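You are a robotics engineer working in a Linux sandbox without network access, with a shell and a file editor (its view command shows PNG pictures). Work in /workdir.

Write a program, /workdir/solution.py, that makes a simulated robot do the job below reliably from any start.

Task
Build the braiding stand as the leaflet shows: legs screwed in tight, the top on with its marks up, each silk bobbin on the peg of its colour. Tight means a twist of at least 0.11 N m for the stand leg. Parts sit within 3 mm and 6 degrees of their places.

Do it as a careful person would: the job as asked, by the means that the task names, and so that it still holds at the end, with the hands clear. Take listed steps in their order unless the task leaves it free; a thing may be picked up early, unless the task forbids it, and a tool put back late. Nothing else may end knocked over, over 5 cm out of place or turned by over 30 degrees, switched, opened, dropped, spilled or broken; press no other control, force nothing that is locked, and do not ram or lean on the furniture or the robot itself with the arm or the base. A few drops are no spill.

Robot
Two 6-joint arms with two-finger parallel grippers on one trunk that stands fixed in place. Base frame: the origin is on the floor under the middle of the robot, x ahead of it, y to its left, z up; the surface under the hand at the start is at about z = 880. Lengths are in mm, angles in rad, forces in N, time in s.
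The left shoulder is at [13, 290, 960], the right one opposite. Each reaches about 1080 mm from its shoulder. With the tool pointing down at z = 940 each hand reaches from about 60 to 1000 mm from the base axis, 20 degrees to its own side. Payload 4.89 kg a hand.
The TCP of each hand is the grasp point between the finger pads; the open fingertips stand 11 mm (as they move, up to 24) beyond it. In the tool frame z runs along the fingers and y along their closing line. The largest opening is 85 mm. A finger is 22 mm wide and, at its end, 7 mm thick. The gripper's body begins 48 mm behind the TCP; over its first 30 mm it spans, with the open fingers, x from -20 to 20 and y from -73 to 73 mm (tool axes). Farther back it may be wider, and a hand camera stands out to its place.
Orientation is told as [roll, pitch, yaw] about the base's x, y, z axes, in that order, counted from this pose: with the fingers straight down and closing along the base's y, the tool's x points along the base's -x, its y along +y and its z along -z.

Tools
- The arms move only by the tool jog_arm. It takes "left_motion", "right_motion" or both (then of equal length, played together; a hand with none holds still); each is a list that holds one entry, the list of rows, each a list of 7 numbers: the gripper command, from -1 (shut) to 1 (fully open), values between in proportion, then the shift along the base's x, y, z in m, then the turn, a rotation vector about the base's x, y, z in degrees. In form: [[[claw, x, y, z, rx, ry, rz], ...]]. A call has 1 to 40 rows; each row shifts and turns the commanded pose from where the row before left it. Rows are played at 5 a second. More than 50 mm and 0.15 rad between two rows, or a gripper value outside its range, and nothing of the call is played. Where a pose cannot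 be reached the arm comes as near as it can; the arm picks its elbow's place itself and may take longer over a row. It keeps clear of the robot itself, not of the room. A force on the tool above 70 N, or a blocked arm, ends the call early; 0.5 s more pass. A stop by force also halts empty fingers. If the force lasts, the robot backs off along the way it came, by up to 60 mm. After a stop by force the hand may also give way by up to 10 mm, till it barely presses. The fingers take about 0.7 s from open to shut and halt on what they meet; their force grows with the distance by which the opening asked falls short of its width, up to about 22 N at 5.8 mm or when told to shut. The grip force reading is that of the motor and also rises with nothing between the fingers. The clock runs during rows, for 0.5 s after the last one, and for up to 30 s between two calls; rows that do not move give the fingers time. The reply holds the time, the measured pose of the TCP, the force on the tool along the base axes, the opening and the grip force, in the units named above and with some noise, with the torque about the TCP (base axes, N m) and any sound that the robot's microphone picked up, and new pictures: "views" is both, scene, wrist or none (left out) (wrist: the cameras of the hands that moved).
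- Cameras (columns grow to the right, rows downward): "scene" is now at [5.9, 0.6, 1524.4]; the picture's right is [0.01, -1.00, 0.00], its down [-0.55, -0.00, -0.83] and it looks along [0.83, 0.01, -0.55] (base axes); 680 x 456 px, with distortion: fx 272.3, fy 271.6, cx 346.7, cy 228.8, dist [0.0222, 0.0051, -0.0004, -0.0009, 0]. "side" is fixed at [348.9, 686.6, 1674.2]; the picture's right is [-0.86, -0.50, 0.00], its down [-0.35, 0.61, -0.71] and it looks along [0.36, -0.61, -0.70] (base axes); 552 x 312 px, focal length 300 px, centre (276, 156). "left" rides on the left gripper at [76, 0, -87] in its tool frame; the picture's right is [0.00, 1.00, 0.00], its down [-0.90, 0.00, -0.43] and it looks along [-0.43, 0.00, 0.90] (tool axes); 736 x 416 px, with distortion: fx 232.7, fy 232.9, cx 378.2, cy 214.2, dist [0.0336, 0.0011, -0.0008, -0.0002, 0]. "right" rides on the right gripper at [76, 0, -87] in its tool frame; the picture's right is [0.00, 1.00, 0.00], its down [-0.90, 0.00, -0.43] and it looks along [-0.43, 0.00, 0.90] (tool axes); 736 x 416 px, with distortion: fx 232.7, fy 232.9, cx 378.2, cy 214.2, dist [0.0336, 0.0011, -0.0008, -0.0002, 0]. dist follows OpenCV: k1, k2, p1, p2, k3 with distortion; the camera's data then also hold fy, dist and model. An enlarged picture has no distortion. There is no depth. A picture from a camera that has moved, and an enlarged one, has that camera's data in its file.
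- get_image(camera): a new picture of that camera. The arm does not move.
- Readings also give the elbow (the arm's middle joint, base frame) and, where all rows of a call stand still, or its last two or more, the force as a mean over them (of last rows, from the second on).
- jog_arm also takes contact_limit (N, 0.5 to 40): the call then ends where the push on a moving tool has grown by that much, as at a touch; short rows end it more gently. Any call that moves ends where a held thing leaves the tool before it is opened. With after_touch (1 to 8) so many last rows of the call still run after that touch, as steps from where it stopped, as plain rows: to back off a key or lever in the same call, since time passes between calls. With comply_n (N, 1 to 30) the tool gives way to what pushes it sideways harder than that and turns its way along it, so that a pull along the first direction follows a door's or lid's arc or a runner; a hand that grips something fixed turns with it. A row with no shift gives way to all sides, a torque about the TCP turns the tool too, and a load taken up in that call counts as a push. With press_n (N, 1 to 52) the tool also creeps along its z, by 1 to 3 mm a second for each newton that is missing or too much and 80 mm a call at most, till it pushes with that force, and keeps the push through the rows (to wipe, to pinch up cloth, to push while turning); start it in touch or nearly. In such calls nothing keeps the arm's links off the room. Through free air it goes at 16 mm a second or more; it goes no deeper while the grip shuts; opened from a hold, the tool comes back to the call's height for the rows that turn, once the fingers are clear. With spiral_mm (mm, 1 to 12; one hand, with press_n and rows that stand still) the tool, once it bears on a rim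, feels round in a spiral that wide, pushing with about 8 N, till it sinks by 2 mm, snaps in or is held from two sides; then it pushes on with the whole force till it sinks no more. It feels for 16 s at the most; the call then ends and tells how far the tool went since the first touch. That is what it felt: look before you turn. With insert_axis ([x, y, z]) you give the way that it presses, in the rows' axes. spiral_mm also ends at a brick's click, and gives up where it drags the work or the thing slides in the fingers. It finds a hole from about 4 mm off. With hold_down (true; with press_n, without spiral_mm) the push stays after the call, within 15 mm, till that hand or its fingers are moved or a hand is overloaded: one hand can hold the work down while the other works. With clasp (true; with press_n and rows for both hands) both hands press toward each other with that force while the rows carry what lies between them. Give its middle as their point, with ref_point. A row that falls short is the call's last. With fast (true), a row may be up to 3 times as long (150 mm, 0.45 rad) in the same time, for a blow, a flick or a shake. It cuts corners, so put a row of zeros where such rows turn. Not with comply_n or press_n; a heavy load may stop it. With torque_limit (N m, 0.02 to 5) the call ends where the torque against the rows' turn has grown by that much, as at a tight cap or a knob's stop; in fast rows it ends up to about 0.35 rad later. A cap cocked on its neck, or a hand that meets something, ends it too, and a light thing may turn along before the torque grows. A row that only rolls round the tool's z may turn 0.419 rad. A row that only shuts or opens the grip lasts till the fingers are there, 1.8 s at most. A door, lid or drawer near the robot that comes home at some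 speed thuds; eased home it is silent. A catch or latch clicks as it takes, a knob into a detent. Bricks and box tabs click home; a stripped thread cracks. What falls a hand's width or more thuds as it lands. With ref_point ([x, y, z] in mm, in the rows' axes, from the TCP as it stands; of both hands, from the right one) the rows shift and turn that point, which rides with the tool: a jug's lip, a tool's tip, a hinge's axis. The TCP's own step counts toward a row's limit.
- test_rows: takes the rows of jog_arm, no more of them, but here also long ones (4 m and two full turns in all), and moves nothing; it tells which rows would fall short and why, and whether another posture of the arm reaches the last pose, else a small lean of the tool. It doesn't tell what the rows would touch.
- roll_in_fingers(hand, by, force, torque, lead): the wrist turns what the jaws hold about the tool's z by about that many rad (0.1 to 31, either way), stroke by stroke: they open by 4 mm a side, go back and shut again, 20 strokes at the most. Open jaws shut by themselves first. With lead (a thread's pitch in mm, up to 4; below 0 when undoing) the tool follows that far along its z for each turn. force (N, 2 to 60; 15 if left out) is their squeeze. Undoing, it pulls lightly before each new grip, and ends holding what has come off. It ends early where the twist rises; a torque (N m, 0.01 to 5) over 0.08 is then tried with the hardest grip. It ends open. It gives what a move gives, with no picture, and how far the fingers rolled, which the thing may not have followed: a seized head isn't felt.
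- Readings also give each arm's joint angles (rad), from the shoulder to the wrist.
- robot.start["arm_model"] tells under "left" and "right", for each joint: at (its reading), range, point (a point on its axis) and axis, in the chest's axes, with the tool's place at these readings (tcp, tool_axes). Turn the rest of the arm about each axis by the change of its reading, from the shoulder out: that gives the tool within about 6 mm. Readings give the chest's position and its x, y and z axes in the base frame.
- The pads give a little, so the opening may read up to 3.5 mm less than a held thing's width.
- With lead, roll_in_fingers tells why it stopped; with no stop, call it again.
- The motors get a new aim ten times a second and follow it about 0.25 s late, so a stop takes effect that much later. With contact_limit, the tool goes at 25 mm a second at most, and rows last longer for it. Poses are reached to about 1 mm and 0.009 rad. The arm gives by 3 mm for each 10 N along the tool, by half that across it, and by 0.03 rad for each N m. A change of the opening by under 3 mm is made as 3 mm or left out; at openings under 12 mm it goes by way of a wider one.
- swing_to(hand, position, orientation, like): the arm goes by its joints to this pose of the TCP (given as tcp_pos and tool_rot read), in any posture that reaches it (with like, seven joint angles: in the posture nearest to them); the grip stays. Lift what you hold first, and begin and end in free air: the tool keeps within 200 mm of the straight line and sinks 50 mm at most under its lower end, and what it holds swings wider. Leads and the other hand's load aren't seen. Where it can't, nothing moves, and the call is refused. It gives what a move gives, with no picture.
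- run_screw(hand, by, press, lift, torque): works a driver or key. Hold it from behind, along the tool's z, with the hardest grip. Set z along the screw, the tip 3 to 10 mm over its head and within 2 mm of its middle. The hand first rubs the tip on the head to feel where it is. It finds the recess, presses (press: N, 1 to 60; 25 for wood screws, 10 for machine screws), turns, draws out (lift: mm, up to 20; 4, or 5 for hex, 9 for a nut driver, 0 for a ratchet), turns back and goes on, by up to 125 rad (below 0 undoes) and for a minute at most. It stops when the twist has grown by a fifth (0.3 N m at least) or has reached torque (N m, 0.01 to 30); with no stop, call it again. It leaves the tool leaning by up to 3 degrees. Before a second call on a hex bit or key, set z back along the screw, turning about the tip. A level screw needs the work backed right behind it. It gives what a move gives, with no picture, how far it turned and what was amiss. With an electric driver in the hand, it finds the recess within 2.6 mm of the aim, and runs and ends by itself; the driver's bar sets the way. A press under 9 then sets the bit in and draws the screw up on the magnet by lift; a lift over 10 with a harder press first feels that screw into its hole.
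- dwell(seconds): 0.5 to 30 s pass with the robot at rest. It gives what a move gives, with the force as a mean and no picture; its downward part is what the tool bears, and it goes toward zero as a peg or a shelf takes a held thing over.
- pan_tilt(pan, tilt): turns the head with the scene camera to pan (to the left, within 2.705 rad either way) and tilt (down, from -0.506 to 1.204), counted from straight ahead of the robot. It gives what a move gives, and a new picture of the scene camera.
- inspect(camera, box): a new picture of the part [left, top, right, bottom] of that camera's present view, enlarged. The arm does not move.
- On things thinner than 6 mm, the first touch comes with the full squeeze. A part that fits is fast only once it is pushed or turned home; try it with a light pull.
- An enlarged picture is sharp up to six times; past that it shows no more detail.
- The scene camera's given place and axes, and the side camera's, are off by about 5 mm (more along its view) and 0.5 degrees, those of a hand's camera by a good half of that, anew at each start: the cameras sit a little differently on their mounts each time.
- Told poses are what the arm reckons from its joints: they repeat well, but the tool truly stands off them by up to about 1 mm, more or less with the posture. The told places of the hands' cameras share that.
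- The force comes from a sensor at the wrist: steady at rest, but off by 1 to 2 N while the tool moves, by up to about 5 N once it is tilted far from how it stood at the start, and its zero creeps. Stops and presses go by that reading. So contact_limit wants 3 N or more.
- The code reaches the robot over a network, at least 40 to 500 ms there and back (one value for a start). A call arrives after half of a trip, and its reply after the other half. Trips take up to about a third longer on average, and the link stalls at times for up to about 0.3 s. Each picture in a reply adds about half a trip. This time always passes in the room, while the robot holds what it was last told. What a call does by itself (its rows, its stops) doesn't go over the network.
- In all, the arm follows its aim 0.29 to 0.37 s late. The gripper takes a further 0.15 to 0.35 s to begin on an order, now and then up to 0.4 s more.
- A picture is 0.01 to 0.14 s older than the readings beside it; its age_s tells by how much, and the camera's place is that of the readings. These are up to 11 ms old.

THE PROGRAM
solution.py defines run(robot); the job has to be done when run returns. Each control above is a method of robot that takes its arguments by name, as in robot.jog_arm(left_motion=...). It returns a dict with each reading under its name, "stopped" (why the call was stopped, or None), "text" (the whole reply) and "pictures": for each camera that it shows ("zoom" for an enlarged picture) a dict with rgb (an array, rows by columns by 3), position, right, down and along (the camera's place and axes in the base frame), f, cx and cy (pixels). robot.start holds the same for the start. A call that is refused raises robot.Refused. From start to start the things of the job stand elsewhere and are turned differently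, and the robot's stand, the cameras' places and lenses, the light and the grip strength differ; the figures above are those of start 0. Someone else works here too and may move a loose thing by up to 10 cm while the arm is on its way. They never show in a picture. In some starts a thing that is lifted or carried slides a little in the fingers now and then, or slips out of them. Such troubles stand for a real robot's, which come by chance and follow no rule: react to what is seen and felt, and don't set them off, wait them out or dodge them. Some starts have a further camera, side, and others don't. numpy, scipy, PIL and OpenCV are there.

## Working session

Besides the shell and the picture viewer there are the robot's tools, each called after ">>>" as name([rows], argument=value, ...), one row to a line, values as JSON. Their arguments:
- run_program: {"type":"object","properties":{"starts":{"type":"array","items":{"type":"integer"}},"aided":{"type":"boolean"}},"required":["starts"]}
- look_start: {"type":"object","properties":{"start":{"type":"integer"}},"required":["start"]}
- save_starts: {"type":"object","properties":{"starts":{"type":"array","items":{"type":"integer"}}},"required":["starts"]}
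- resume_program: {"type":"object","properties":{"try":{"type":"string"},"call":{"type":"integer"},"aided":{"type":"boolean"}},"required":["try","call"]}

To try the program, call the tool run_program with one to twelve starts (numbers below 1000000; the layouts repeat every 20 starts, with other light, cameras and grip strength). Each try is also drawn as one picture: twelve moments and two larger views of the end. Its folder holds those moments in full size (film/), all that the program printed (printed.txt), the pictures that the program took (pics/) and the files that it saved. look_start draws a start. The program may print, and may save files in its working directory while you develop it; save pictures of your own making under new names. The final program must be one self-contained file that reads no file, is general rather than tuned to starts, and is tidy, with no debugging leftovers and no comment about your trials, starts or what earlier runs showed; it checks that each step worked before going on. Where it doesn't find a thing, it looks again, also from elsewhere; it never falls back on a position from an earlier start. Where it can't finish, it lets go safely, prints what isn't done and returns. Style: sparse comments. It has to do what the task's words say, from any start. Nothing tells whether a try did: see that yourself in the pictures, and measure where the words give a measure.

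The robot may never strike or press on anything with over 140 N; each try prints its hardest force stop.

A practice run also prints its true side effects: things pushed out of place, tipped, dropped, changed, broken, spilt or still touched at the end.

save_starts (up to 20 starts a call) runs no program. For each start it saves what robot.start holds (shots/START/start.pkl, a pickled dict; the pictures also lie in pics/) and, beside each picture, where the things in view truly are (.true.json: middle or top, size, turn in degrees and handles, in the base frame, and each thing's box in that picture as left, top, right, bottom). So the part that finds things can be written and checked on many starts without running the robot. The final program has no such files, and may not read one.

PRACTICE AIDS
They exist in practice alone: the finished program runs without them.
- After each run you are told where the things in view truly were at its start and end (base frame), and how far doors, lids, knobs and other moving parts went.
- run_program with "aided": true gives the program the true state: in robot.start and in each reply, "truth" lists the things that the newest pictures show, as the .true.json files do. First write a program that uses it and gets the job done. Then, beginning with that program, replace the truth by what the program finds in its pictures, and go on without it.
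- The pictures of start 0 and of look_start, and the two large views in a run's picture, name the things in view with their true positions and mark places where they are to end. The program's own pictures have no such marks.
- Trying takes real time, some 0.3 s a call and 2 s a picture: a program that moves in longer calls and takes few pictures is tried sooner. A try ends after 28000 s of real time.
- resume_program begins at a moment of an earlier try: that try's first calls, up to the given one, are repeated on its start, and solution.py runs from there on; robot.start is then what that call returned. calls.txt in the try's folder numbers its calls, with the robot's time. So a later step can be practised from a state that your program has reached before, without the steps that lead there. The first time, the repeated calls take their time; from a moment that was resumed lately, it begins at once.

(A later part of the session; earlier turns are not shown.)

>>> run_program(starts=[0,4,9,10,11,12,13,15,16,19], aided=true)

```text
start 0: the program crashed; ended at 6 s after 3 calls; force stops 0; side effects: none; picture: runs/008_start0/film.png
truly, at the start (base frame, mm): round stand top middle [704.0, 359.0, 901.0], turned -34.0 degrees; silk bobbin middle [783.0, -13.0, 912.0], turned -179.0 degrees; silk bobbin middle [640.0, -279.0, 912.0], turned -85.0 degrees; silk bobbin middle [787.0, -111.0, 912.0], turned -89.0 degrees; silk bobbin middle [745.0, 103.0, 912.0], turned -61.0 degrees; stand leg middle [770.0, -175.0, 988.0], turned -90.0 degrees; stand leg middle [770.0, -235.0, 988.0], turned -90.0 degrees; stand leg middle [770.0, -295.0, 988.0], turned -90.0 degrees; stand leg middle [770.0, -355.0, 988.0], turned -90.0 degrees; braiding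 stand base middle [602.0, 15.0, 917.0], turned -90.0 degrees; braiding stand board middle [670.0, 15.0, 895.0], turned -90.0 degrees
truly, at the end (base frame, mm): round stand top middle [704.0, 359.0, 901.0], turned -34.0 degrees; silk bobbin middle [783.0, -13.0, 912.0], turned -179.0 degrees; silk bobbin middle [640.0, -279.0, 912.0], turned -85.0 degrees; silk bobbin middle [787.0, -111.0, 912.0], turned -89.0 degrees; silk bobbin middle [745.0, 103.0, 912.0], turned -61.0 degrees; stand leg middle [770.0, -175.0, 988.0], turned -90.0 degrees; stand leg middle [770.0, -235.0, 988.0], turned -90.0 degrees; stand leg middle [770.0, -295.0, 988.0], turned -90.0 degrees; stand leg middle [770.0, -355.0, 988.0], turned -90.0 degrees; button packet middle [360.0, -620.0, 883.0], turned -90.0 degrees; repair ticket middle [370.0, 660.0, 881.0], turned -90.0 degrees; rubber stamp middle [470.0, 660.0, 919.0], turned -90.0 degrees; gummed tape dispenser lever middle [505.0, 822.0, 1066.0], turned to -0.0 degrees (shut 0.0, open 65.0); bag sealer arm middle [460.0, -834.0, 1020.0], turned to 20.0 degrees (shut 20.0, open 0.0)
truly, parts that move: gummed tape dispenser lever turns from 0 (shut) to 65 (open) degrees: -0 at the start, -0 to -0 on the way, -0 at the end; bag sealer arm turns from 20 (shut) to 0 (open) degrees: 20 at the start, 20 to 20 on the way, 20 at the end
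Traceback (most recent call last):
  File "solution.py", line 73, in run
    B=np.array(tr(r,'braiding stand base')[0][0]);B[2]=916
               ~~~~~~~~~~~~~~~~~~~~~~~~~~~^^^
IndexError: list index out of range

start 4: the program crashed; ended at 5 s after 3 calls; force stops 0; side effects: none; picture: runs/008_start4/film.png
truly, at the start (base frame, mm): round stand top middle [663.0, 331.0, 901.0], turned -158.0 degrees; silk bobbin middle [766.0, -122.0, 912.0], turned 125.0 degrees; silk bobbin middle [693.0, -222.0, 912.0], turned -130.0 degrees; silk bobbin middle [762.0, 84.0, 912.0], turned 132.0 degrees; silk bobbin middle [753.0, -23.0, 912.0], turned 178.0 degrees; stand leg middle [770.0, -175.0, 988.0], turned -90.0 degrees; stand leg middle [770.0, -235.0, 988.0], turned -90.0 degrees; stand leg middle [770.0, -295.0, 988.0], turned -90.0 degrees; stand leg middle [770.0, -355.0, 988.0], turned -90.0 degrees; braiding stand base middle [602.0, 15.0, 917.0], turned -90.0 degrees; braiding stand board middle [670.0, 15.0, 895.0], turned -90.0 degrees; paste dauber middle [850.0, 270.0, 909.0], turned 90.0 degrees
truly, at the end (base frame, mm): round stand top middle [663.0, 331.0, 901.0], turned -158.0 degrees; silk bobbin middle [766.0, -122.0, 912.0], turned 125.0 degrees; silk bobbin middle [693.0, -222.0, 912.0], turned -130.0 degrees; silk bobbin middle [762.0, 84.0, 912.0], turned 132.0 degrees; silk bobbin middle [753.0, -23.0, 912.0], turned 178.0 degrees; stand leg middle [770.0, -175.0, 988.0], turned -90.0 degrees; stand leg middle [770.0, -235.0, 988.0], turned -90.0 degrees; stand leg middle [770.0, -295.0, 988.0], turned -90.0 degrees; stand leg middle [770.0, -355.0, 988.0], turned -90.0 degrees; button packet middle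 [360.0, -620.0, 883.0], turned -90.0 degrees; repair ticket middle [370.0, 660.0, 881.0], turned -90.0 degrees; rubber stamp middle [470.0, 660.0, 919.0], turned -90.0 degrees; gummed tape dispenser lever middle [505.0, 822.0, 1066.0], turned to -0.0 degrees (shut 0.0, open 65.0); bag sealer arm middle [460.0, -834.0, 1020.0], turned to 20.0 degrees (shut 20.0, open 0.0)
truly, parts that move: gummed tape dispenser lever turns from 0 (shut) to 65 (open) degrees: -0 at the start, -0 to -0 on the way, -0 at the end; bag sealer arm turns from 20 (shut) to 0 (open) degrees: 20 at the start, 20 to 20 on the way, 20 at the end
Traceback (most recent call last):
  File "solution.py", line 73, in run
    B=np.array(tr(r,'braiding stand base')[0][0]);B[2]=916
               ~~~~~~~~~~~~~~~~~~~~~~~~~~~^^^
IndexError: list index out of range

start 9: the program crashed; ended at 6 s after 3 calls; force stops 0; side effects: none; picture: runs/008_start9/film.png
truly, at the start (base frame, mm): round stand top middle [580.0, 348.0, 901.0], turned 121.0 degrees; silk bobbin middle [665.0, -78.0, 912.0], turned -46.0 degrees; silk bobbin middle [650.0, -231.0, 912.0], turned 90.0 degrees; silk bobbin middle [659.0, 91.0, 912.0], turned -134.0 degrees; silk bobbin middle [718.0, 218.0, 912.0], turned -78.0 degrees; stand leg middle [720.0, -125.0, 988.0], turned -90.0 degrees; stand leg middle [720.0, -185.0, 988.0], turned -90.0 degrees; stand leg middle [720.0, -245.0, 988.0], turned -90.0 degrees; stand leg middle [720.0, -305.0, 988.0], turned -90.0 degrees; braiding stand base middle [552.0, 65.0, 917.0], turned -90.0 degrees; braiding stand board middle [620.0, 65.0, 895.0], turned -90.0 degrees; leaflet middle [880.0, -78.0, 1013.0], turned -90.0 degrees
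truly, at the end (base frame, mm): round stand top middle [580.0, 348.0, 901.0], turned 121.0 degrees; silk bobbin middle [665.0, -78.0, 912.0], turned -46.0 degrees; silk bobbin middle [650.0, -231.0, 912.0], turned 90.0 degrees; silk bobbin middle [659.0, 91.0, 912.0], turned -134.0 degrees; silk bobbin middle [718.0, 218.0, 912.0], turned -78.0 degrees; stand leg middle [720.0, -125.0, 988.0], turned -90.0 degrees; stand leg middle [720.0, -185.0, 988.0], turned -90.0 degrees; stand leg middle [720.0, -245.0, 988.0], turned -90.0 degrees; stand leg middle [720.0, -305.0, 988.0], turned -90.0 degrees; button packet middle [310.0, -570.0, 883.0], turned -90.0 degrees; bag sealer arm middle [410.0, -784.0, 1020.0], turned to 20.0 degrees (shut 20.0, open 0.0); rubber stamp middle [420.0, 710.0, 919.0], turned -90.0 degrees; repair ticket middle [320.0, 710.0, 881.0], turned -90.0 degrees; bag sealer middle [372.0, -810.0, 927.0], turned -90.0 degrees; bag sealer cord middle [556.0, -704.0, 887.0]; bag sealer plug middle [693.0, -570.0, 965.0], turned -90.0 degrees
truly, parts that move: bag sealer arm turns from 20 (shut) to 0 (open) degrees: 20 at the start, 20 to 20 on the way, 20 at the end
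Traceback (most recent call last):
  File "solution.py", line 73, in run
    B=np.array(tr(r,'braiding stand base')[0][0]);B[2]=916
               ~~~~~~~~~~~~~~~~~~~~~~~~~~~^^^
IndexError: list index out of range

start 10: the program crashed; ended at 5 s after 3 calls; force stops 0; side effects: none; picture: runs/008_start10/film.png
truly, at the start (base frame, mm): round stand top middle [742.0, 402.0, 901.0], turned -90.0 degrees; silk bobbin middle [664.0, -208.0, 912.0], turned -179.0 degrees; silk bobbin middle [594.0, -126.0, 912.0], turned 61.0 degrees; silk bobbin middle [796.0, 80.0, 912.0], turned 132.0 degrees; silk bobbin middle [740.0, 184.0, 912.0], turned 177.0 degrees; stand leg middle [770.0, -125.0, 988.0], turned -90.0 degrees; stand leg middle [770.0, -185.0, 988.0], turned -90.0 degrees; stand leg middle [770.0, -245.0, 988.0], turned -90.0 degrees; stand leg middle [770.0, -305.0, 988.0], turned -90.0 degrees; braiding stand base middle [602.0, 65.0, 917.0], turned -90.0 degrees; braiding stand board middle [670.0, 65.0, 895.0], turned -90.0 degrees
truly, at the end (base frame, mm): round stand top middle [742.0, 402.0, 901.0], turned -90.0 degrees; silk bobbin middle [664.0, -208.0, 912.0], turned -179.0 degrees; silk bobbin middle [594.0, -126.0, 912.0], turned 61.0 degrees; silk bobbin middle [796.0, 80.0, 912.0], turned 132.0 degrees; silk bobbin middle [740.0, 184.0, 912.0], turned 177.0 degrees; stand leg middle [770.0, -125.0, 988.0], turned -90.0 degrees; stand leg middle [770.0, -185.0, 988.0], turned -90.0 degrees; stand leg middle [770.0, -245.0, 988.0], turned -90.0 degrees; stand leg middle [770.0, -305.0, 988.0], turned -90.0 degrees; button packet middle [360.0, -570.0, 883.0], turned -90.0 degrees; bag sealer arm middle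 [460.0, -784.0, 1020.0], turned to 20.0 degrees (shut 20.0, open 0.0); repair ticket middle [370.0, 710.0, 881.0], turned -90.0 degrees; rubber stamp middle [470.0, 710.0, 919.0], turned -90.0 degrees; gummed tape dispenser lever middle [505.0, 872.0, 1066.0], turned to -0.0 degrees (shut 0.0, open 65.0); bag sealer middle [422.0, -810.0, 927.0], turned -90.0 degrees
truly, parts that move: gummed tape dispenser lever turns from 0 (shut) to 65 (open) degrees: -0 at the start, -0 to -0 on the way, -0 at the end; bag sealer arm turns from 20 (shut) to 0 (open) degrees: 20 at the start, 20 to 20 on the way, 20 at the end
Traceback (most recent call last):
  File "solution.py", line 73, in run
    B=np.array(tr(r,'braiding stand base')[0][0]);B[2]=916
               ~~~~~~~~~~~~~~~~~~~~~~~~~~~^^^
IndexError: list index out of range

start 11: the program crashed; ended at 7 s after 3 calls; force stops 0; side effects: none; picture: runs/008_start11/film.png
truly, at the start (base frame, mm): round stand top middle [629.0, 338.0, 901.0], turned -162.0 degrees; silk bobbin middle [738.0, -39.0, 912.0], turned -111.0 degrees; silk bobbin middle [584.0, -128.0, 912.0], turned -101.0 degrees; silk bobbin middle [617.0, -214.0, 912.0], turned -128.0 degrees; silk bobbin middle [678.0, 80.0, 912.0], turned -162.0 degrees; stand leg middle [720.0, -125.0, 988.0], turned -90.0 degrees; stand leg middle [720.0, -185.0, 988.0], turned -90.0 degrees; stand leg middle [720.0, -245.0, 988.0], turned -90.0 degrees; stand leg middle [720.0, -305.0, 988.0], turned -90.0 degrees; braiding stand base middle [552.0, 65.0, 917.0], turned -90.0 degrees; braiding stand board middle [620.0, 65.0, 895.0], turned -90.0 degrees; paste dauber middle [800.0, 320.0, 909.0], turned 90.0 degrees; leaflet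 middle [880.0, -78.0, 1013.0], turned -90.0 degrees
truly, at the end (base frame, mm): round stand top middle [629.0, 338.0, 901.0], turned -162.0 degrees; silk bobbin middle [738.0, -39.0, 912.0], turned -111.0 degrees; silk bobbin middle [584.0, -128.0, 912.0], turned -101.0 degrees; silk bobbin middle [617.0, -214.0, 912.0], turned -128.0 degrees; silk bobbin middle [678.0, 80.0, 912.0], turned -162.0 degrees; stand leg middle [720.0, -125.0, 988.0], turned -90.0 degrees; stand leg middle [720.0, -185.0, 988.0], turned -90.0 degrees; stand leg middle [720.0, -245.0, 988.0], turned -90.0 degrees; stand leg middle [720.0, -305.0, 988.0], turned -90.0 degrees; button packet middle [310.0, -570.0, 883.0], turned -90.0 degrees; bag sealer arm middle [410.0, -784.0, 1020.0], turned to 20.0 degrees (shut 20.0, open 0.0); rubber stamp middle [420.0, 710.0, 919.0], turned -90.0 degrees; repair ticket middle [320.0, 710.0, 881.0], turned -90.0 degrees; gummed tape dispenser lever middle [455.0, 872.0, 1066.0], turned to -0.0 degrees (shut 0.0, open 65.0); bag sealer middle [372.0, -810.0, 927.0], turned -90.0 degrees; bag sealer cord middle [556.0, -704.0, 887.0]
truly, parts that move: gummed tape dispenser lever turns from 0 (shut) to 65 (open) degrees: -0 at the start, -0 to -0 on the way, -0 at the end; bag sealer arm turns from 20 (shut) to 0 (open) degrees: 20 at the start, 20 to 20 on the way, 20 at the end
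Traceback (most recent call last):
  File "solution.py", line 73, in run
    B=np.array(tr(r,'braiding stand base')[0][0]);B[2]=916
               ~~~~~~~~~~~~~~~~~~~~~~~~~~~^^^
IndexError: list index out of range

start 12: the program crashed; ended at 7 s after 3 calls; force stops 0; side effects: none; picture: runs/008_start12/film.png
truly, at the start (base frame, mm): round stand top middle [614.0, 338.0, 901.0], turned -63.0 degrees; silk bobbin middle [729.0, -118.0, 912.0], turned 100.0 degrees; silk bobbin middle [582.0, -173.0, 912.0], turned 111.0 degrees; silk bobbin middle [578.0, -260.0, 912.0], turned 58.0 degrees; silk bobbin middle [726.0, -11.0, 912.0], turned -65.0 degrees; stand leg middle [720.0, -175.0, 988.0], turned -90.0 degrees; stand leg middle [720.0, -235.0, 988.0], turned -90.0 degrees; stand leg middle [720.0, -295.0, 988.0], turned -90.0 degrees; stand leg middle [720.0, -355.0, 988.0], turned -90.0 degrees; braiding stand base middle [552.0, 15.0, 917.0], turned -90.0 degrees; braiding stand board middle [620.0, 15.0, 895.0], turned -90.0 degrees; bag sealer plug middle [693.0, -620.0, 965.0], turned -90.0 degrees
truly, at the end (base frame, mm): round stand top middle [614.0, 338.0, 901.0], turned -63.0 degrees; silk bobbin middle [729.0, -118.0, 912.0], turned 100.0 degrees; silk bobbin middle [582.0, -173.0, 912.0], turned 111.0 degrees; silk bobbin middle [578.0, -260.0, 912.0], turned 58.0 degrees; silk bobbin middle [726.0, -11.0, 912.0], turned -65.0 degrees; stand leg middle [720.0, -175.0, 988.0], turned -90.0 degrees; stand leg middle [720.0, -235.0, 988.0], turned -90.0 degrees; stand leg middle [720.0, -295.0, 988.0], turned -90.0 degrees; stand leg middle [720.0, -355.0, 988.0], turned -90.0 degrees; button packet middle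 [310.0, -620.0, 883.0], turned -90.0 degrees; rubber stamp middle [420.0, 660.0, 919.0], turned -90.0 degrees; repair ticket middle [320.0, 660.0, 881.0], turned -90.0 degrees; gummed tape dispenser lever middle [455.0, 822.0, 1066.0], turned to -0.0 degrees (shut 0.0, open 65.0); bag sealer arm middle [410.0, -834.0, 1020.0], turned to 20.0 degrees (shut 20.0, open 0.0); ink pad middle [600.0, 660.0, 888.0], turned -90.0 degrees; bag sealer plug middle [693.0, -620.0, 965.0], turned -90.0 degrees
truly, parts that move: gummed tape dispenser lever turns from 0 (shut) to 65 (open) degrees: -0 at the start, -0 to -0 on the way, -0 at the end; bag sealer arm turns from 20 (shut) to 0 (open) degrees: 20 at the start, 20 to 20 on the way, 20 at the end
Traceback (most recent call last):
  File "solution.py", line 73, in run
    B=np.array(tr(r,'braiding stand base')[0][0]);B[2]=916
               ~~~~~~~~~~~~~~~~~~~~~~~~~~~^^^
IndexError: list index out of range

start 13: the program crashed; ended at 6 s after 3 calls; force stops 0; side effects: none; picture: runs/008_start13/film.png
truly, at the start (base frame, mm): round stand top middle [636.0, 328.0, 901.0], turned -175.0 degrees; silk bobbin middle [598.0, -234.0, 912.0], turned 160.0 degrees; silk bobbin middle [615.0, -103.0, 912.0], turned -170.0 degrees; silk bobbin middle [739.0, 2.0, 912.0], turned -76.0 degrees; silk bobbin middle [681.0, 148.0, 912.0], turned 83.0 degrees; stand leg middle [720.0, -125.0, 988.0], turned -90.0 degrees; stand leg middle [720.0, -185.0, 988.0], turned -90.0 degrees; stand leg middle [720.0, -245.0, 988.0], turned -90.0 degrees; stand leg middle [720.0, -305.0, 988.0], turned -90.0 degrees; braiding stand base middle [552.0, 65.0, 917.0], turned -90.0 degrees; braiding stand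 board middle [620.0, 65.0, 895.0], turned -90.0 degrees; paste dauber middle [800.0, 320.0, 909.0], turned 90.0 degrees; leaflet middle [880.0, -78.0, 1013.0], turned -90.0 degrees; paste pot middle [810.0, 400.0, 894.0], turned -90.0 degrees
truly, at the end (base frame, mm): round stand top middle [636.0, 328.0, 901.0], turned -175.0 degrees; silk bobbin middle [598.0, -234.0, 912.0], turned 160.0 degrees; silk bobbin middle [615.0, -103.0, 912.0], turned -170.0 degrees; silk bobbin middle [739.0, 2.0, 912.0], turned -76.0 degrees; silk bobbin middle [681.0, 148.0, 912.0], turned 83.0 degrees; stand leg middle [720.0, -125.0, 988.0], turned -90.0 degrees; stand leg middle [720.0, -185.0, 988.0], turned -90.0 degrees; stand leg middle [720.0, -245.0, 988.0], turned -90.0 degrees; stand leg middle [720.0, -305.0, 988.0], turned -90.0 degrees; button packet middle [310.0, -570.0, 883.0], turned -90.0 degrees; bag sealer arm middle [410.0, -784.0, 1020.0], turned to 20.0 degrees (shut 20.0, open 0.0); rubber stamp middle [420.0, 710.0, 919.0], turned -90.0 degrees; repair ticket middle [320.0, 710.0, 881.0], turned -90.0 degrees; bag sealer middle [372.0, -810.0, 927.0], turned -90.0 degrees; bag sealer cord middle [556.0, -704.0, 887.0]; bag sealer plug middle [693.0, -570.0, 965.0], turned -90.0 degrees
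truly, parts that move: bag sealer arm turns from 20 (shut) to 0 (open) degrees: 20 at the start, 20 to 20 on the way, 20 at the end
Traceback (most recent call last):
  File "solution.py", line 73, in run
    B=np.array(tr(r,'braiding stand base')[0][0]);B[2]=916
               ~~~~~~~~~~~~~~~~~~~~~~~~~~~^^^
IndexError: list index out of range

start 15: the program crashed; ended at 5 s after 3 calls; force stops 0; side effects: none; picture: runs/008_start15/film.png
truly, at the start (base frame, mm): round stand top middle [607.0, 336.0, 901.0], turned 121.0 degrees; silk bobbin middle [643.0, -256.0, 912.0], turned 149.0 degrees; silk bobbin middle [721.0, -46.0, 912.0], turned -17.0 degrees; silk bobbin middle [661.0, -96.0, 912.0], turned 142.0 degrees; silk bobbin middle [681.0, 109.0, 912.0], turned 178.0 degrees; stand leg middle [720.0, -175.0, 988.0], turned -90.0 degrees; stand leg middle [720.0, -235.0, 988.0], turned -90.0 degrees; stand leg middle [720.0, -295.0, 988.0], turned -90.0 degrees; stand leg middle [720.0, -355.0, 988.0], turned -90.0 degrees; braiding stand base middle [552.0, 15.0, 917.0], turned -90.0 degrees; leaflet middle [880.0, -128.0, 1013.0], turned -90.0 degrees; bag sealer plug middle [693.0, -620.0, 965.0], turned -90.0 degrees; yellow t-shirt middle [889.0, -437.0, 918.0], its own corners (two of the hem, then the upper outer ends) [[808.0, -446.0, 886.0], [873.0, -432.0, 886.0], [938.0, -536.0, 886.0], [832.0, -370.0, 886.0]], the middle of its top edge [969.0, -459.0, 886.0], 19% lying open; braiding stand board middle [620.0, 15.0, 895.0], turned -90.0 degrees; sewing basket middle [880.0, -452.0, 925.0], turned -90.0 degrees
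truly, at the end (base frame, mm): round stand top middle [607.0, 336.0, 901.0], turned 121.0 degrees; silk bobbin middle [643.0, -256.0, 912.0], turned 149.0 degrees; silk bobbin middle [721.0, -46.0, 912.0], turned -17.0 degrees; silk bobbin middle [661.0, -96.0, 912.0], turned 142.0 degrees; silk bobbin middle [681.0, 109.0, 912.0], turned 178.0 degrees; stand leg middle [720.0, -175.0, 988.0], turned -90.0 degrees; stand leg middle [720.0, -235.0, 988.0], turned -90.0 degrees; stand leg middle [720.0, -295.0, 988.0], turned -90.0 degrees; stand leg middle [720.0, -355.0, 988.0], turned -90.0 degrees; button packet middle [310.0, -620.0, 883.0], turned -90.0 degrees; rubber stamp middle [420.0, 660.0, 919.0], turned -90.0 degrees; repair ticket middle [320.0, 660.0, 881.0], turned -90.0 degrees; gummed tape dispenser lever middle [455.0, 822.0, 1066.0], turned to -0.0 degrees (shut 0.0, open 65.0); bag sealer arm middle [410.0, -834.0, 1020.0], turned to 20.0 degrees (shut 20.0, open 0.0); ink pad middle [599.0, 660.0, 888.0], turned -90.0 degrees; bag sealer plug middle [693.0, -620.0, 965.0], turned -90.0 degrees
truly, parts that move: gummed tape dispenser lever turns from 0 (shut) to 65 (open) degrees: -0 at the start, -0 to -0 on the way, -0 at the end; bag sealer arm turns from 20 (shut) to 0 (open) degrees: 20 at the start, 20 to 20 on the way, 20 at the end
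Traceback (most recent call last):
  File "solution.py", line 73, in run
    B=np.array(tr(r,'braiding stand base')[0][0]);B[2]=916
               ~~~~~~~~~~~~~~~~~~~~~~~~~~~^^^
IndexError: list index out of range

start 16: the program crashed; ended at 5 s after 3 calls; force stops 0; side effects: none; picture: runs/008_start16/film.png
truly, at the start (base frame, mm): round stand top middle [708.0, 396.0, 901.0], turned -111.0 degrees; silk bobbin middle [667.0, -210.0, 912.0], turned -98.0 degrees; silk bobbin middle [612.0, -123.0, 912.0], turned 128.0 degrees; silk bobbin middle [794.0, 77.0, 912.0], turned 149.0 degrees; silk bobbin middle [849.0, 167.0, 897.0], turned -89.0 degrees; stand leg middle [770.0, -125.0, 988.0], turned -90.0 degrees; stand leg middle [770.0, -185.0, 988.0], turned -90.0 degrees; stand leg middle [770.0, -245.0, 988.0], turned -90.0 degrees; stand leg middle [770.0, -305.0, 988.0], turned -90.0 degrees; braiding stand base middle [602.0, 65.0, 917.0], turned -90.0 degrees; braiding stand board middle [670.0, 65.0, 895.0], turned -90.0 degrees; paste dauber middle [850.0, 320.0, 909.0], turned 90.0 degrees
truly, at the end (base frame, mm): round stand top middle [708.0, 396.0, 901.0], turned -111.0 degrees; silk bobbin middle [667.0, -210.0, 912.0], turned -98.0 degrees; silk bobbin middle [612.0, -123.0, 912.0], turned 128.0 degrees; silk bobbin middle [794.0, 77.0, 912.0], turned 149.0 degrees; silk bobbin middle [849.0, 167.0, 897.0], turned -89.0 degrees; stand leg middle [770.0, -125.0, 988.0], turned -90.0 degrees; stand leg middle [770.0, -185.0, 988.0], turned -90.0 degrees; stand leg middle [770.0, -245.0, 988.0], turned -90.0 degrees; stand leg middle [770.0, -305.0, 988.0], turned -90.0 degrees; button packet middle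 [360.0, -570.0, 883.0], turned -90.0 degrees; bag sealer arm middle [460.0, -784.0, 1020.0], turned to 20.0 degrees (shut 20.0, open 0.0); repair ticket middle [370.0, 710.0, 881.0], turned -90.0 degrees; rubber stamp middle [470.0, 710.0, 919.0], turned -90.0 degrees; gummed tape dispenser lever middle [505.0, 872.0, 1066.0], turned to -0.0 degrees (shut 0.0, open 65.0); bag sealer middle [422.0, -810.0, 927.0], turned -90.0 degrees
truly, parts that move: gummed tape dispenser lever turns from 0 (shut) to 65 (open) degrees: -0 at the start, -0 to -0 on the way, -0 at the end; bag sealer arm turns from 20 (shut) to 0 (open) degrees: 20 at the start, 20 to 20 on the way, 20 at the end
Traceback (most recent call last):
  File "solution.py", line 73, in run
    B=np.array(tr(r,'braiding stand base')[0][0]);B[2]=916
               ~~~~~~~~~~~~~~~~~~~~~~~~~~~^^^
IndexError: list index out of range

start 19: the program crashed; ended at 6 s after 3 calls; force stops 0; side effects: none; picture: runs/008_start19/film.png
truly, at the start (base frame, mm): round stand top middle [699.0, 353.0, 901.0], turned -156.0 degrees; silk bobbin middle [858.0, 143.0, 897.0], turned -85.0 degrees; silk bobbin middle [679.0, -280.0, 912.0], turned 96.0 degrees; silk bobbin middle [617.0, -168.0, 912.0], turned 47.0 degrees; silk bobbin middle [663.0, 190.0, 912.0], turned 6.0 degrees; stand leg middle [770.0, -175.0, 988.0], turned -90.0 degrees; stand leg middle [770.0, -235.0, 988.0], turned -90.0 degrees; stand leg middle [770.0, -295.0, 988.0], turned -90.0 degrees; stand leg middle [770.0, -355.0, 988.0], turned -90.0 degrees; braiding stand base middle [602.0, 15.0, 917.0], turned -90.0 degrees; braiding stand board middle [670.0, 15.0, 895.0], turned -90.0 degrees
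truly, at the end (base frame, mm): round stand top middle [699.0, 353.0, 901.0], turned -156.0 degrees; silk bobbin middle [858.0, 143.0, 897.0], turned -85.0 degrees; silk bobbin middle [679.0, -280.0, 912.0], turned 96.0 degrees; silk bobbin middle [617.0, -168.0, 912.0], turned 47.0 degrees; silk bobbin middle [663.0, 190.0, 912.0], turned 6.0 degrees; stand leg middle [770.0, -175.0, 988.0], turned -90.0 degrees; stand leg middle [770.0, -235.0, 988.0], turned -90.0 degrees; stand leg middle [770.0, -295.0, 988.0], turned -90.0 degrees; stand leg middle [770.0, -355.0, 988.0], turned -90.0 degrees; button packet middle [360.0, -620.0, 883.0], turned -90.0 degrees; repair ticket middle [370.0, 660.0, 881.0], turned -90.0 degrees; rubber stamp middle [470.0, 660.0, 919.0], turned -90.0 degrees; bag sealer arm middle [460.0, -834.0, 1020.0], turned to 20.0 degrees (shut 20.0, open 0.0)
truly, parts that move: bag sealer arm turns from 20 (shut) to 0 (open) degrees: 20 at the start, 20 to 20 on the way, 20 at the end
Traceback (most recent call last):
  File "solution.py", line 73, in run
    B=np.array(tr(r,'braiding stand base')[0][0]);B[2]=916
               ~~~~~~~~~~~~~~~~~~~~~~~~~~~^^^
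IndexError: list index out of range
```

```bash
cd /workdir; grep real runs/008*/out.txt; cut -c1-260 runs/008_start16/out.txt
```

```text
(no output)
```

```bash
cd /workdir && ls && cat lib0.py && cat dev.py && cat mont.py && sed -n '/^def run/,$p' solution.py
```

```text
dev.py
lib0.py
mont.py
pics
runs
shots
solution.py
start0
v
import numpy as np, cv2, pickle
from scipy.spatial.transform import Rotation as Rot
np.set_printoptions(precision=2,suppress=True,linewidth=200)
R0=np.diag([-1.,1.,-1.])
def ori(yaw=0,pitch=0,roll=0):
    return Rot.from_euler('xyz',[roll,pitch,yaw],degrees=True).as_matrix()@R0
class Arm:
    def __init__(s,robot,name,st):
        s.robot=robot;s.name=name;s.claw=1.0;s.take(st);s.cp=s.pos.copy();s.cR=s.R.copy()
    def take(s,r):
        n=s.name;s.r=r
        s.pos=np.array(r[n+'_tcp_pos'],float);s.R=Rot.from_euler('xyz',r[n+'_tool_rot']).as_matrix()@R0
        s.force=np.array(r[n+'_force']);s.torque=np.array(r[n+'_torque']);s.width=r[n+'_grip_width'];s.gf=r[n+'_grip_force']
        return r
    def jog(s,rows,**kw):
        r=s.take(s.robot.jog_arm(**{s.name+'_motion':[[[float(x) for x in r] for r in rows]]},**kw))
        for w in rows:
            s.cp=s.cp+np.array(w[1:4])*1000;s.cR=Rot.from_rotvec(w[4:],degrees=True).as_matrix()@s.cR
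        if np.linalg.norm(s.cp-s.pos)>1.8 or r['stopped'] or set(kw)-{'views'}: s.sync()
        return r
    def sync(s):
        s.cp=s.pos.copy();s.cR=s.R.copy()
    def roll(s,**kw):
        r=s.take(s.robot.roll_in_fingers(hand=s.name,**kw));s.sync();s.claw=s.width/42.5-1;return r
    def go(s,p,R=None,step=40,hold=0,**kw):
        d=np.array(p,float)-s.cp
        rv=np.zeros(3) if R is None else Rot.from_matrix(R@s.cR.T).as_rotvec(degrees=True)
        n=max(1,int(np.ceil(max(np.linalg.norm(d)/step,np.linalg.norm(rv)/8))))
        rows=[[s.claw,*(d/n/1000),*(rv/n)]]*n+[[s.claw,0,0,0,0,0,0]]*hold
        while len(rows)>40:
            s.jog(rows[:40]);rows=rows[40:]
        return s.jog(rows,**kw)
    def grip(s,w,**kw):
        s.claw=max(-1,min(1,w/42.5-1))
        return s.jog([[s.claw,0,0,0,0,0,0]]*3,**kw)
    def show(s,tag=''):
        ex=[l for l in s.r['text'].split('\n') if not l.startswith(('left_','right_','chest','head','clock','left joints','right joints'))]
        print(tag,s.r.get('clock'),s.pos,s.r[s.name+'_tool_rot'],'F',s.force,'T',s.torque,'w',s.width,s.gf,'stop',s.r['stopped'],ex)
def zoom_at(robot,cam,pic,P,half):
    d=np.array(P,float)-pic['position'];z=d@pic['along']
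    u=pic['cx']+pic['f']*(d@pic['right'])/z;v=pic['cy']+pic['f']*(d@pic['down'])/z
    H,W=pic['rgb'].shape[:2]
    h=max(half*pic['f']/z,H/12);w=h*W/H
    u=min(max(u,w),W-w);v=min(max(v,h),H-h)
    return robot.inspect(camera=cam,box=[int(u-w),int(v-h),int(u+w),int(v+h)])
def tr(r,name):
    t=r.get('truth');t=t['things'] if isinstance(t,dict) else t
    return [(x['centre'],x['yaw'],x['tilt'],x['foot_top_z']) for x in t if x['name']==name]
import time
def lean(az,tilt,flip=False):
    Rz=Rot.from_euler('z',az-180,degrees=True).as_matrix()
    R=Rz@ori(pitch=-tilt)
    return R@np.diag([-1,-1,1]) if flip else R
class Logged:
    def __init__(s,robot):
        s.robot=robot;s.start=robot.start;s.Refused=robot.Refused;s.log=[];s.clock=0;s.n=0
    def __getattr__(s,name):
        def call(**kw):
            t=time.time();r=getattr(s.robot,name)(**kw);dt=time.time()-t
            c=r.get('clock',s.clock);s.n+=1
            s.log.append(dict(n=s.n,name=name,kw=kw,real=dt,sim=c-s.clock,at=t,reply={k:(v if k!='pictures' else {a:{x:y for x,y in b.items() if x!='rgb'} for a,b in v.items()}) for k,v in r.items()}))
            s.clock=c
            pickle.dump(s.log,open('log.pkl','wb'))
            return r
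        return call
import numpy as np, json, cv2
from PIL import Image
def load(f):
    f=f[:-4] if f.endswith('.png') else f
    d=json.load(open(f+'.json'))
    p={k:(np.array(v,float) if isinstance(v,list) else v) for k,v in d.items()}
    p['rgb']=np.array(Image.open(f+'.png').convert('RGB'))
    return p
def ray(p,u,v):
    K=np.array([[p['f'],0,p['cx']],[0,p.get('fy',p['f']),p['cy']],[0,0,1]])
    x,y=cv2.undistortPoints(np.array([[[u,v]]],float),K,p.get('dist',np.zeros(5)))[0,0]
    d=p['right']*x+p['down']*y+p['along']
    return d/np.linalg.norm(d)
def onz(p,u,v,z):
    d=ray(p,u,v); return p['position']+d*(z-p['position'][2])/d[2]
def tri(obs):
    A=np.zeros((3,3));b=np.zeros(3)
    for p,u,v in obs:
        d=ray(p,u,v);M=np.eye(3)-np.outer(d,d);A+=M;b+=M@p['position']
    return np.linalg.solve(A,b)
import sys
from PIL import Image, ImageDraw
out=sys.argv[1]; cols=int(sys.argv[2]); fs=sys.argv[3:]
sc=1.0
if fs[0].replace('.','').isdigit(): sc=float(fs[0]); fs=fs[1:]
ims=[Image.open(f).convert('RGB') for f in fs]
ims=[i.resize((int(i.width*sc),int(i.height*sc)),Image.LANCZOS) for i in ims]
w=max(i.width for i in ims); h=max(i.height for i in ims)
W=Image.new('RGB',(w*cols,h*((len(ims)+cols-1)//cols)))
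d=ImageDraw.Draw(W)
for k,i in enumerate(ims):
    W.paste(i,((k%cols)*w,(k//cols)*h)); d.text(((k%cols)*w+3,(k//cols)*h+3),'/'.join(fs[k].replace('/pics','').split('/')[-2:]),fill=(255,255,0),stroke_width=1,stroke_fill=(0,0,0))
W.save(out)
def run(robot):
    robot=Logged(robot);st=robot.start;t0=time.time()
    L=Arm(robot,'left',st);A=Arm(robot,'right',st)
    import sys;sys.stdout=open('out.txt','w',buffering=1)
    CAM=np.array([76,0,-87.]);AIM=np.array([-0.17,0,0.985])
    L.go([330,520,1200],ori());A.go([330,-520,1200],ori())
    r=robot.get_image(camera='scene');sc=r['pictures']['scene']
    B=np.array(tr(r,'braiding stand base')[0][0]);B[2]=916
    top=tr(r,'round stand top')[0];bobs=tr(r,'silk bobbin')
    for dy in (300,0,-300): zoom_at(robot,'scene',sc,B+[100,dy,30],170)
    def view(H,p,R,tg,half,**kw):
        r=H.go(p,R,views='wrist',**kw);zoom_at(robot,H.name,r['pictures'][H.name],tg,half)
    def aim(H,P,R,D,half): view(H,P-R@(CAM+D*AIM),R,P,half)
    for H,sg in ((L,1),(A,-1)):
        aim(H,B,lean(180,15),260,100)
        aim(H,B,lean(sg*90,-25)if 0 else ori(yaw=-sg*100,pitch=25),230,130)
        aim(H,B,ori(yaw=sg*30,pitch=0),230,130)
        if H is L:
            T=np.array(top[0]);T[2]=910
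            aim(H,T,ori(),220,90)
            g=T+[0,46.5,4.5];L.claw=72/42.5-1
            view(L,g+[0,0,30],ori(),T,90)
            L.go(g,step=5,contact_limit=6,views='wrist');L.show('down')
            L.grip(0);L.show('top grip');print(tr(robot.get_image(camera='left'),'round stand top'))
            view(L,g+[0,0,40],ori(),T+[0,0,40],90,step=15);L.show('top up');print(tr(L.r,'round stand top'))
            view(L,g+[-30,0,180],ori(yaw=-35),T+[-30,0,180],90);L.show('top up');print(tr(L.r,'round stand top'))
            L.go(g+[0,0,10],ori());L.go(g+[0,0,-4],step=4,contact_limit=5);L.show('put');L.grip(72);L.go(L.pos+[0,0,60])
            ly=[b for b in bobs if b[2]>45]
            if ly:
                P=np.array(ly[0][0]);print(ly)
                aim(L,P+[0,20,0],ori(),260,50);aim(L,P,lean(170,35),200,40);aim(L,P,lean(60,35),200,40)
                L.go(L.pos+[0,0,100])
            L.go([330,520,1200],ori())
    A.claw=54/42.5-1
    up=[np.array(b[0]) for b in bobs if b[2]<45]
    b=min(up,key=lambda p:p[0]-B[0]+0.3*abs(p[1]-B[1]+200));print('bob',b-B)
    R=lean(180 if b[1]-B[1]<-150 else -160,22)
    g=np.array([b[0],b[1],924.])
    A.go(g+[-30,0,200],R) if b[0]-B[0]<90 else A.go(g+[-60,0,200],R)
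    view(A,g+[-5,0,55],R,b,45)
    view(A,g,R,b,35,step=15);A.show('down')
    A.grip(0);A.show('bob grip')
    view(A,g+[0,0,65],R,b+[0,0,65],35,step=20);A.show();print(tr(A.r,'silk bobbin'))
    R2=lean(-110,22);p=B+[-36,-102,32]
    view(A,p+[0,0,42],R2,p,45);print(tr(A.r,'silk bobbin'))
    view(A,p+[0,0,31],R2,p,45);print(tr(A.r,'silk bobbin'))
    A.go(p+[0,0,-4],step=5,contact_limit=4,views='wrist');A.show('peg');print(tr(A.r,'silk bobbin'))
    A.grip(54);view(A,p+[0,0,55],R2,p,45);print(tr(A.r,'silk bobbin'))
    A.claw=44/42.5-1
    A.go(B+[0,-150,230],ori())
    leg=B+[168,-190,0]
    view(A,leg+[0,0,195],ori(),leg+[0,0,80],60)
    A.go(leg+[0,0,129],step=25,views='wrist');A.grip(0);A.show('grip')
    view(A,leg+[0,0,185],ori(),leg+[0,0,140],70,step=25)
    k=int(top[1])%4
    A.go(leg+[[-10,0,185],[-70,0,185],[-130,150,185],[-140,-60,185]][k])
    A.jog([[0.3,0,0,0,0,0,0]]+[[0.3,0,0.003,0,0,0,0]]*3+[[0.3,0,0,0.03,0,0,0]]*3);A.claw=.3;A.show('drop')
    aim(A,B+[50,-150,0],ori(),380,200);print(tr(A.r,'stand leg'))
    A.go([330,-520,1200],ori())
    for dy in (0,-300): r=zoom_at(robot,'scene',sc,B+[100,dy,30],170)
    print(tr(r,'stand leg'))
    print('real',time.time()-t0)
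```

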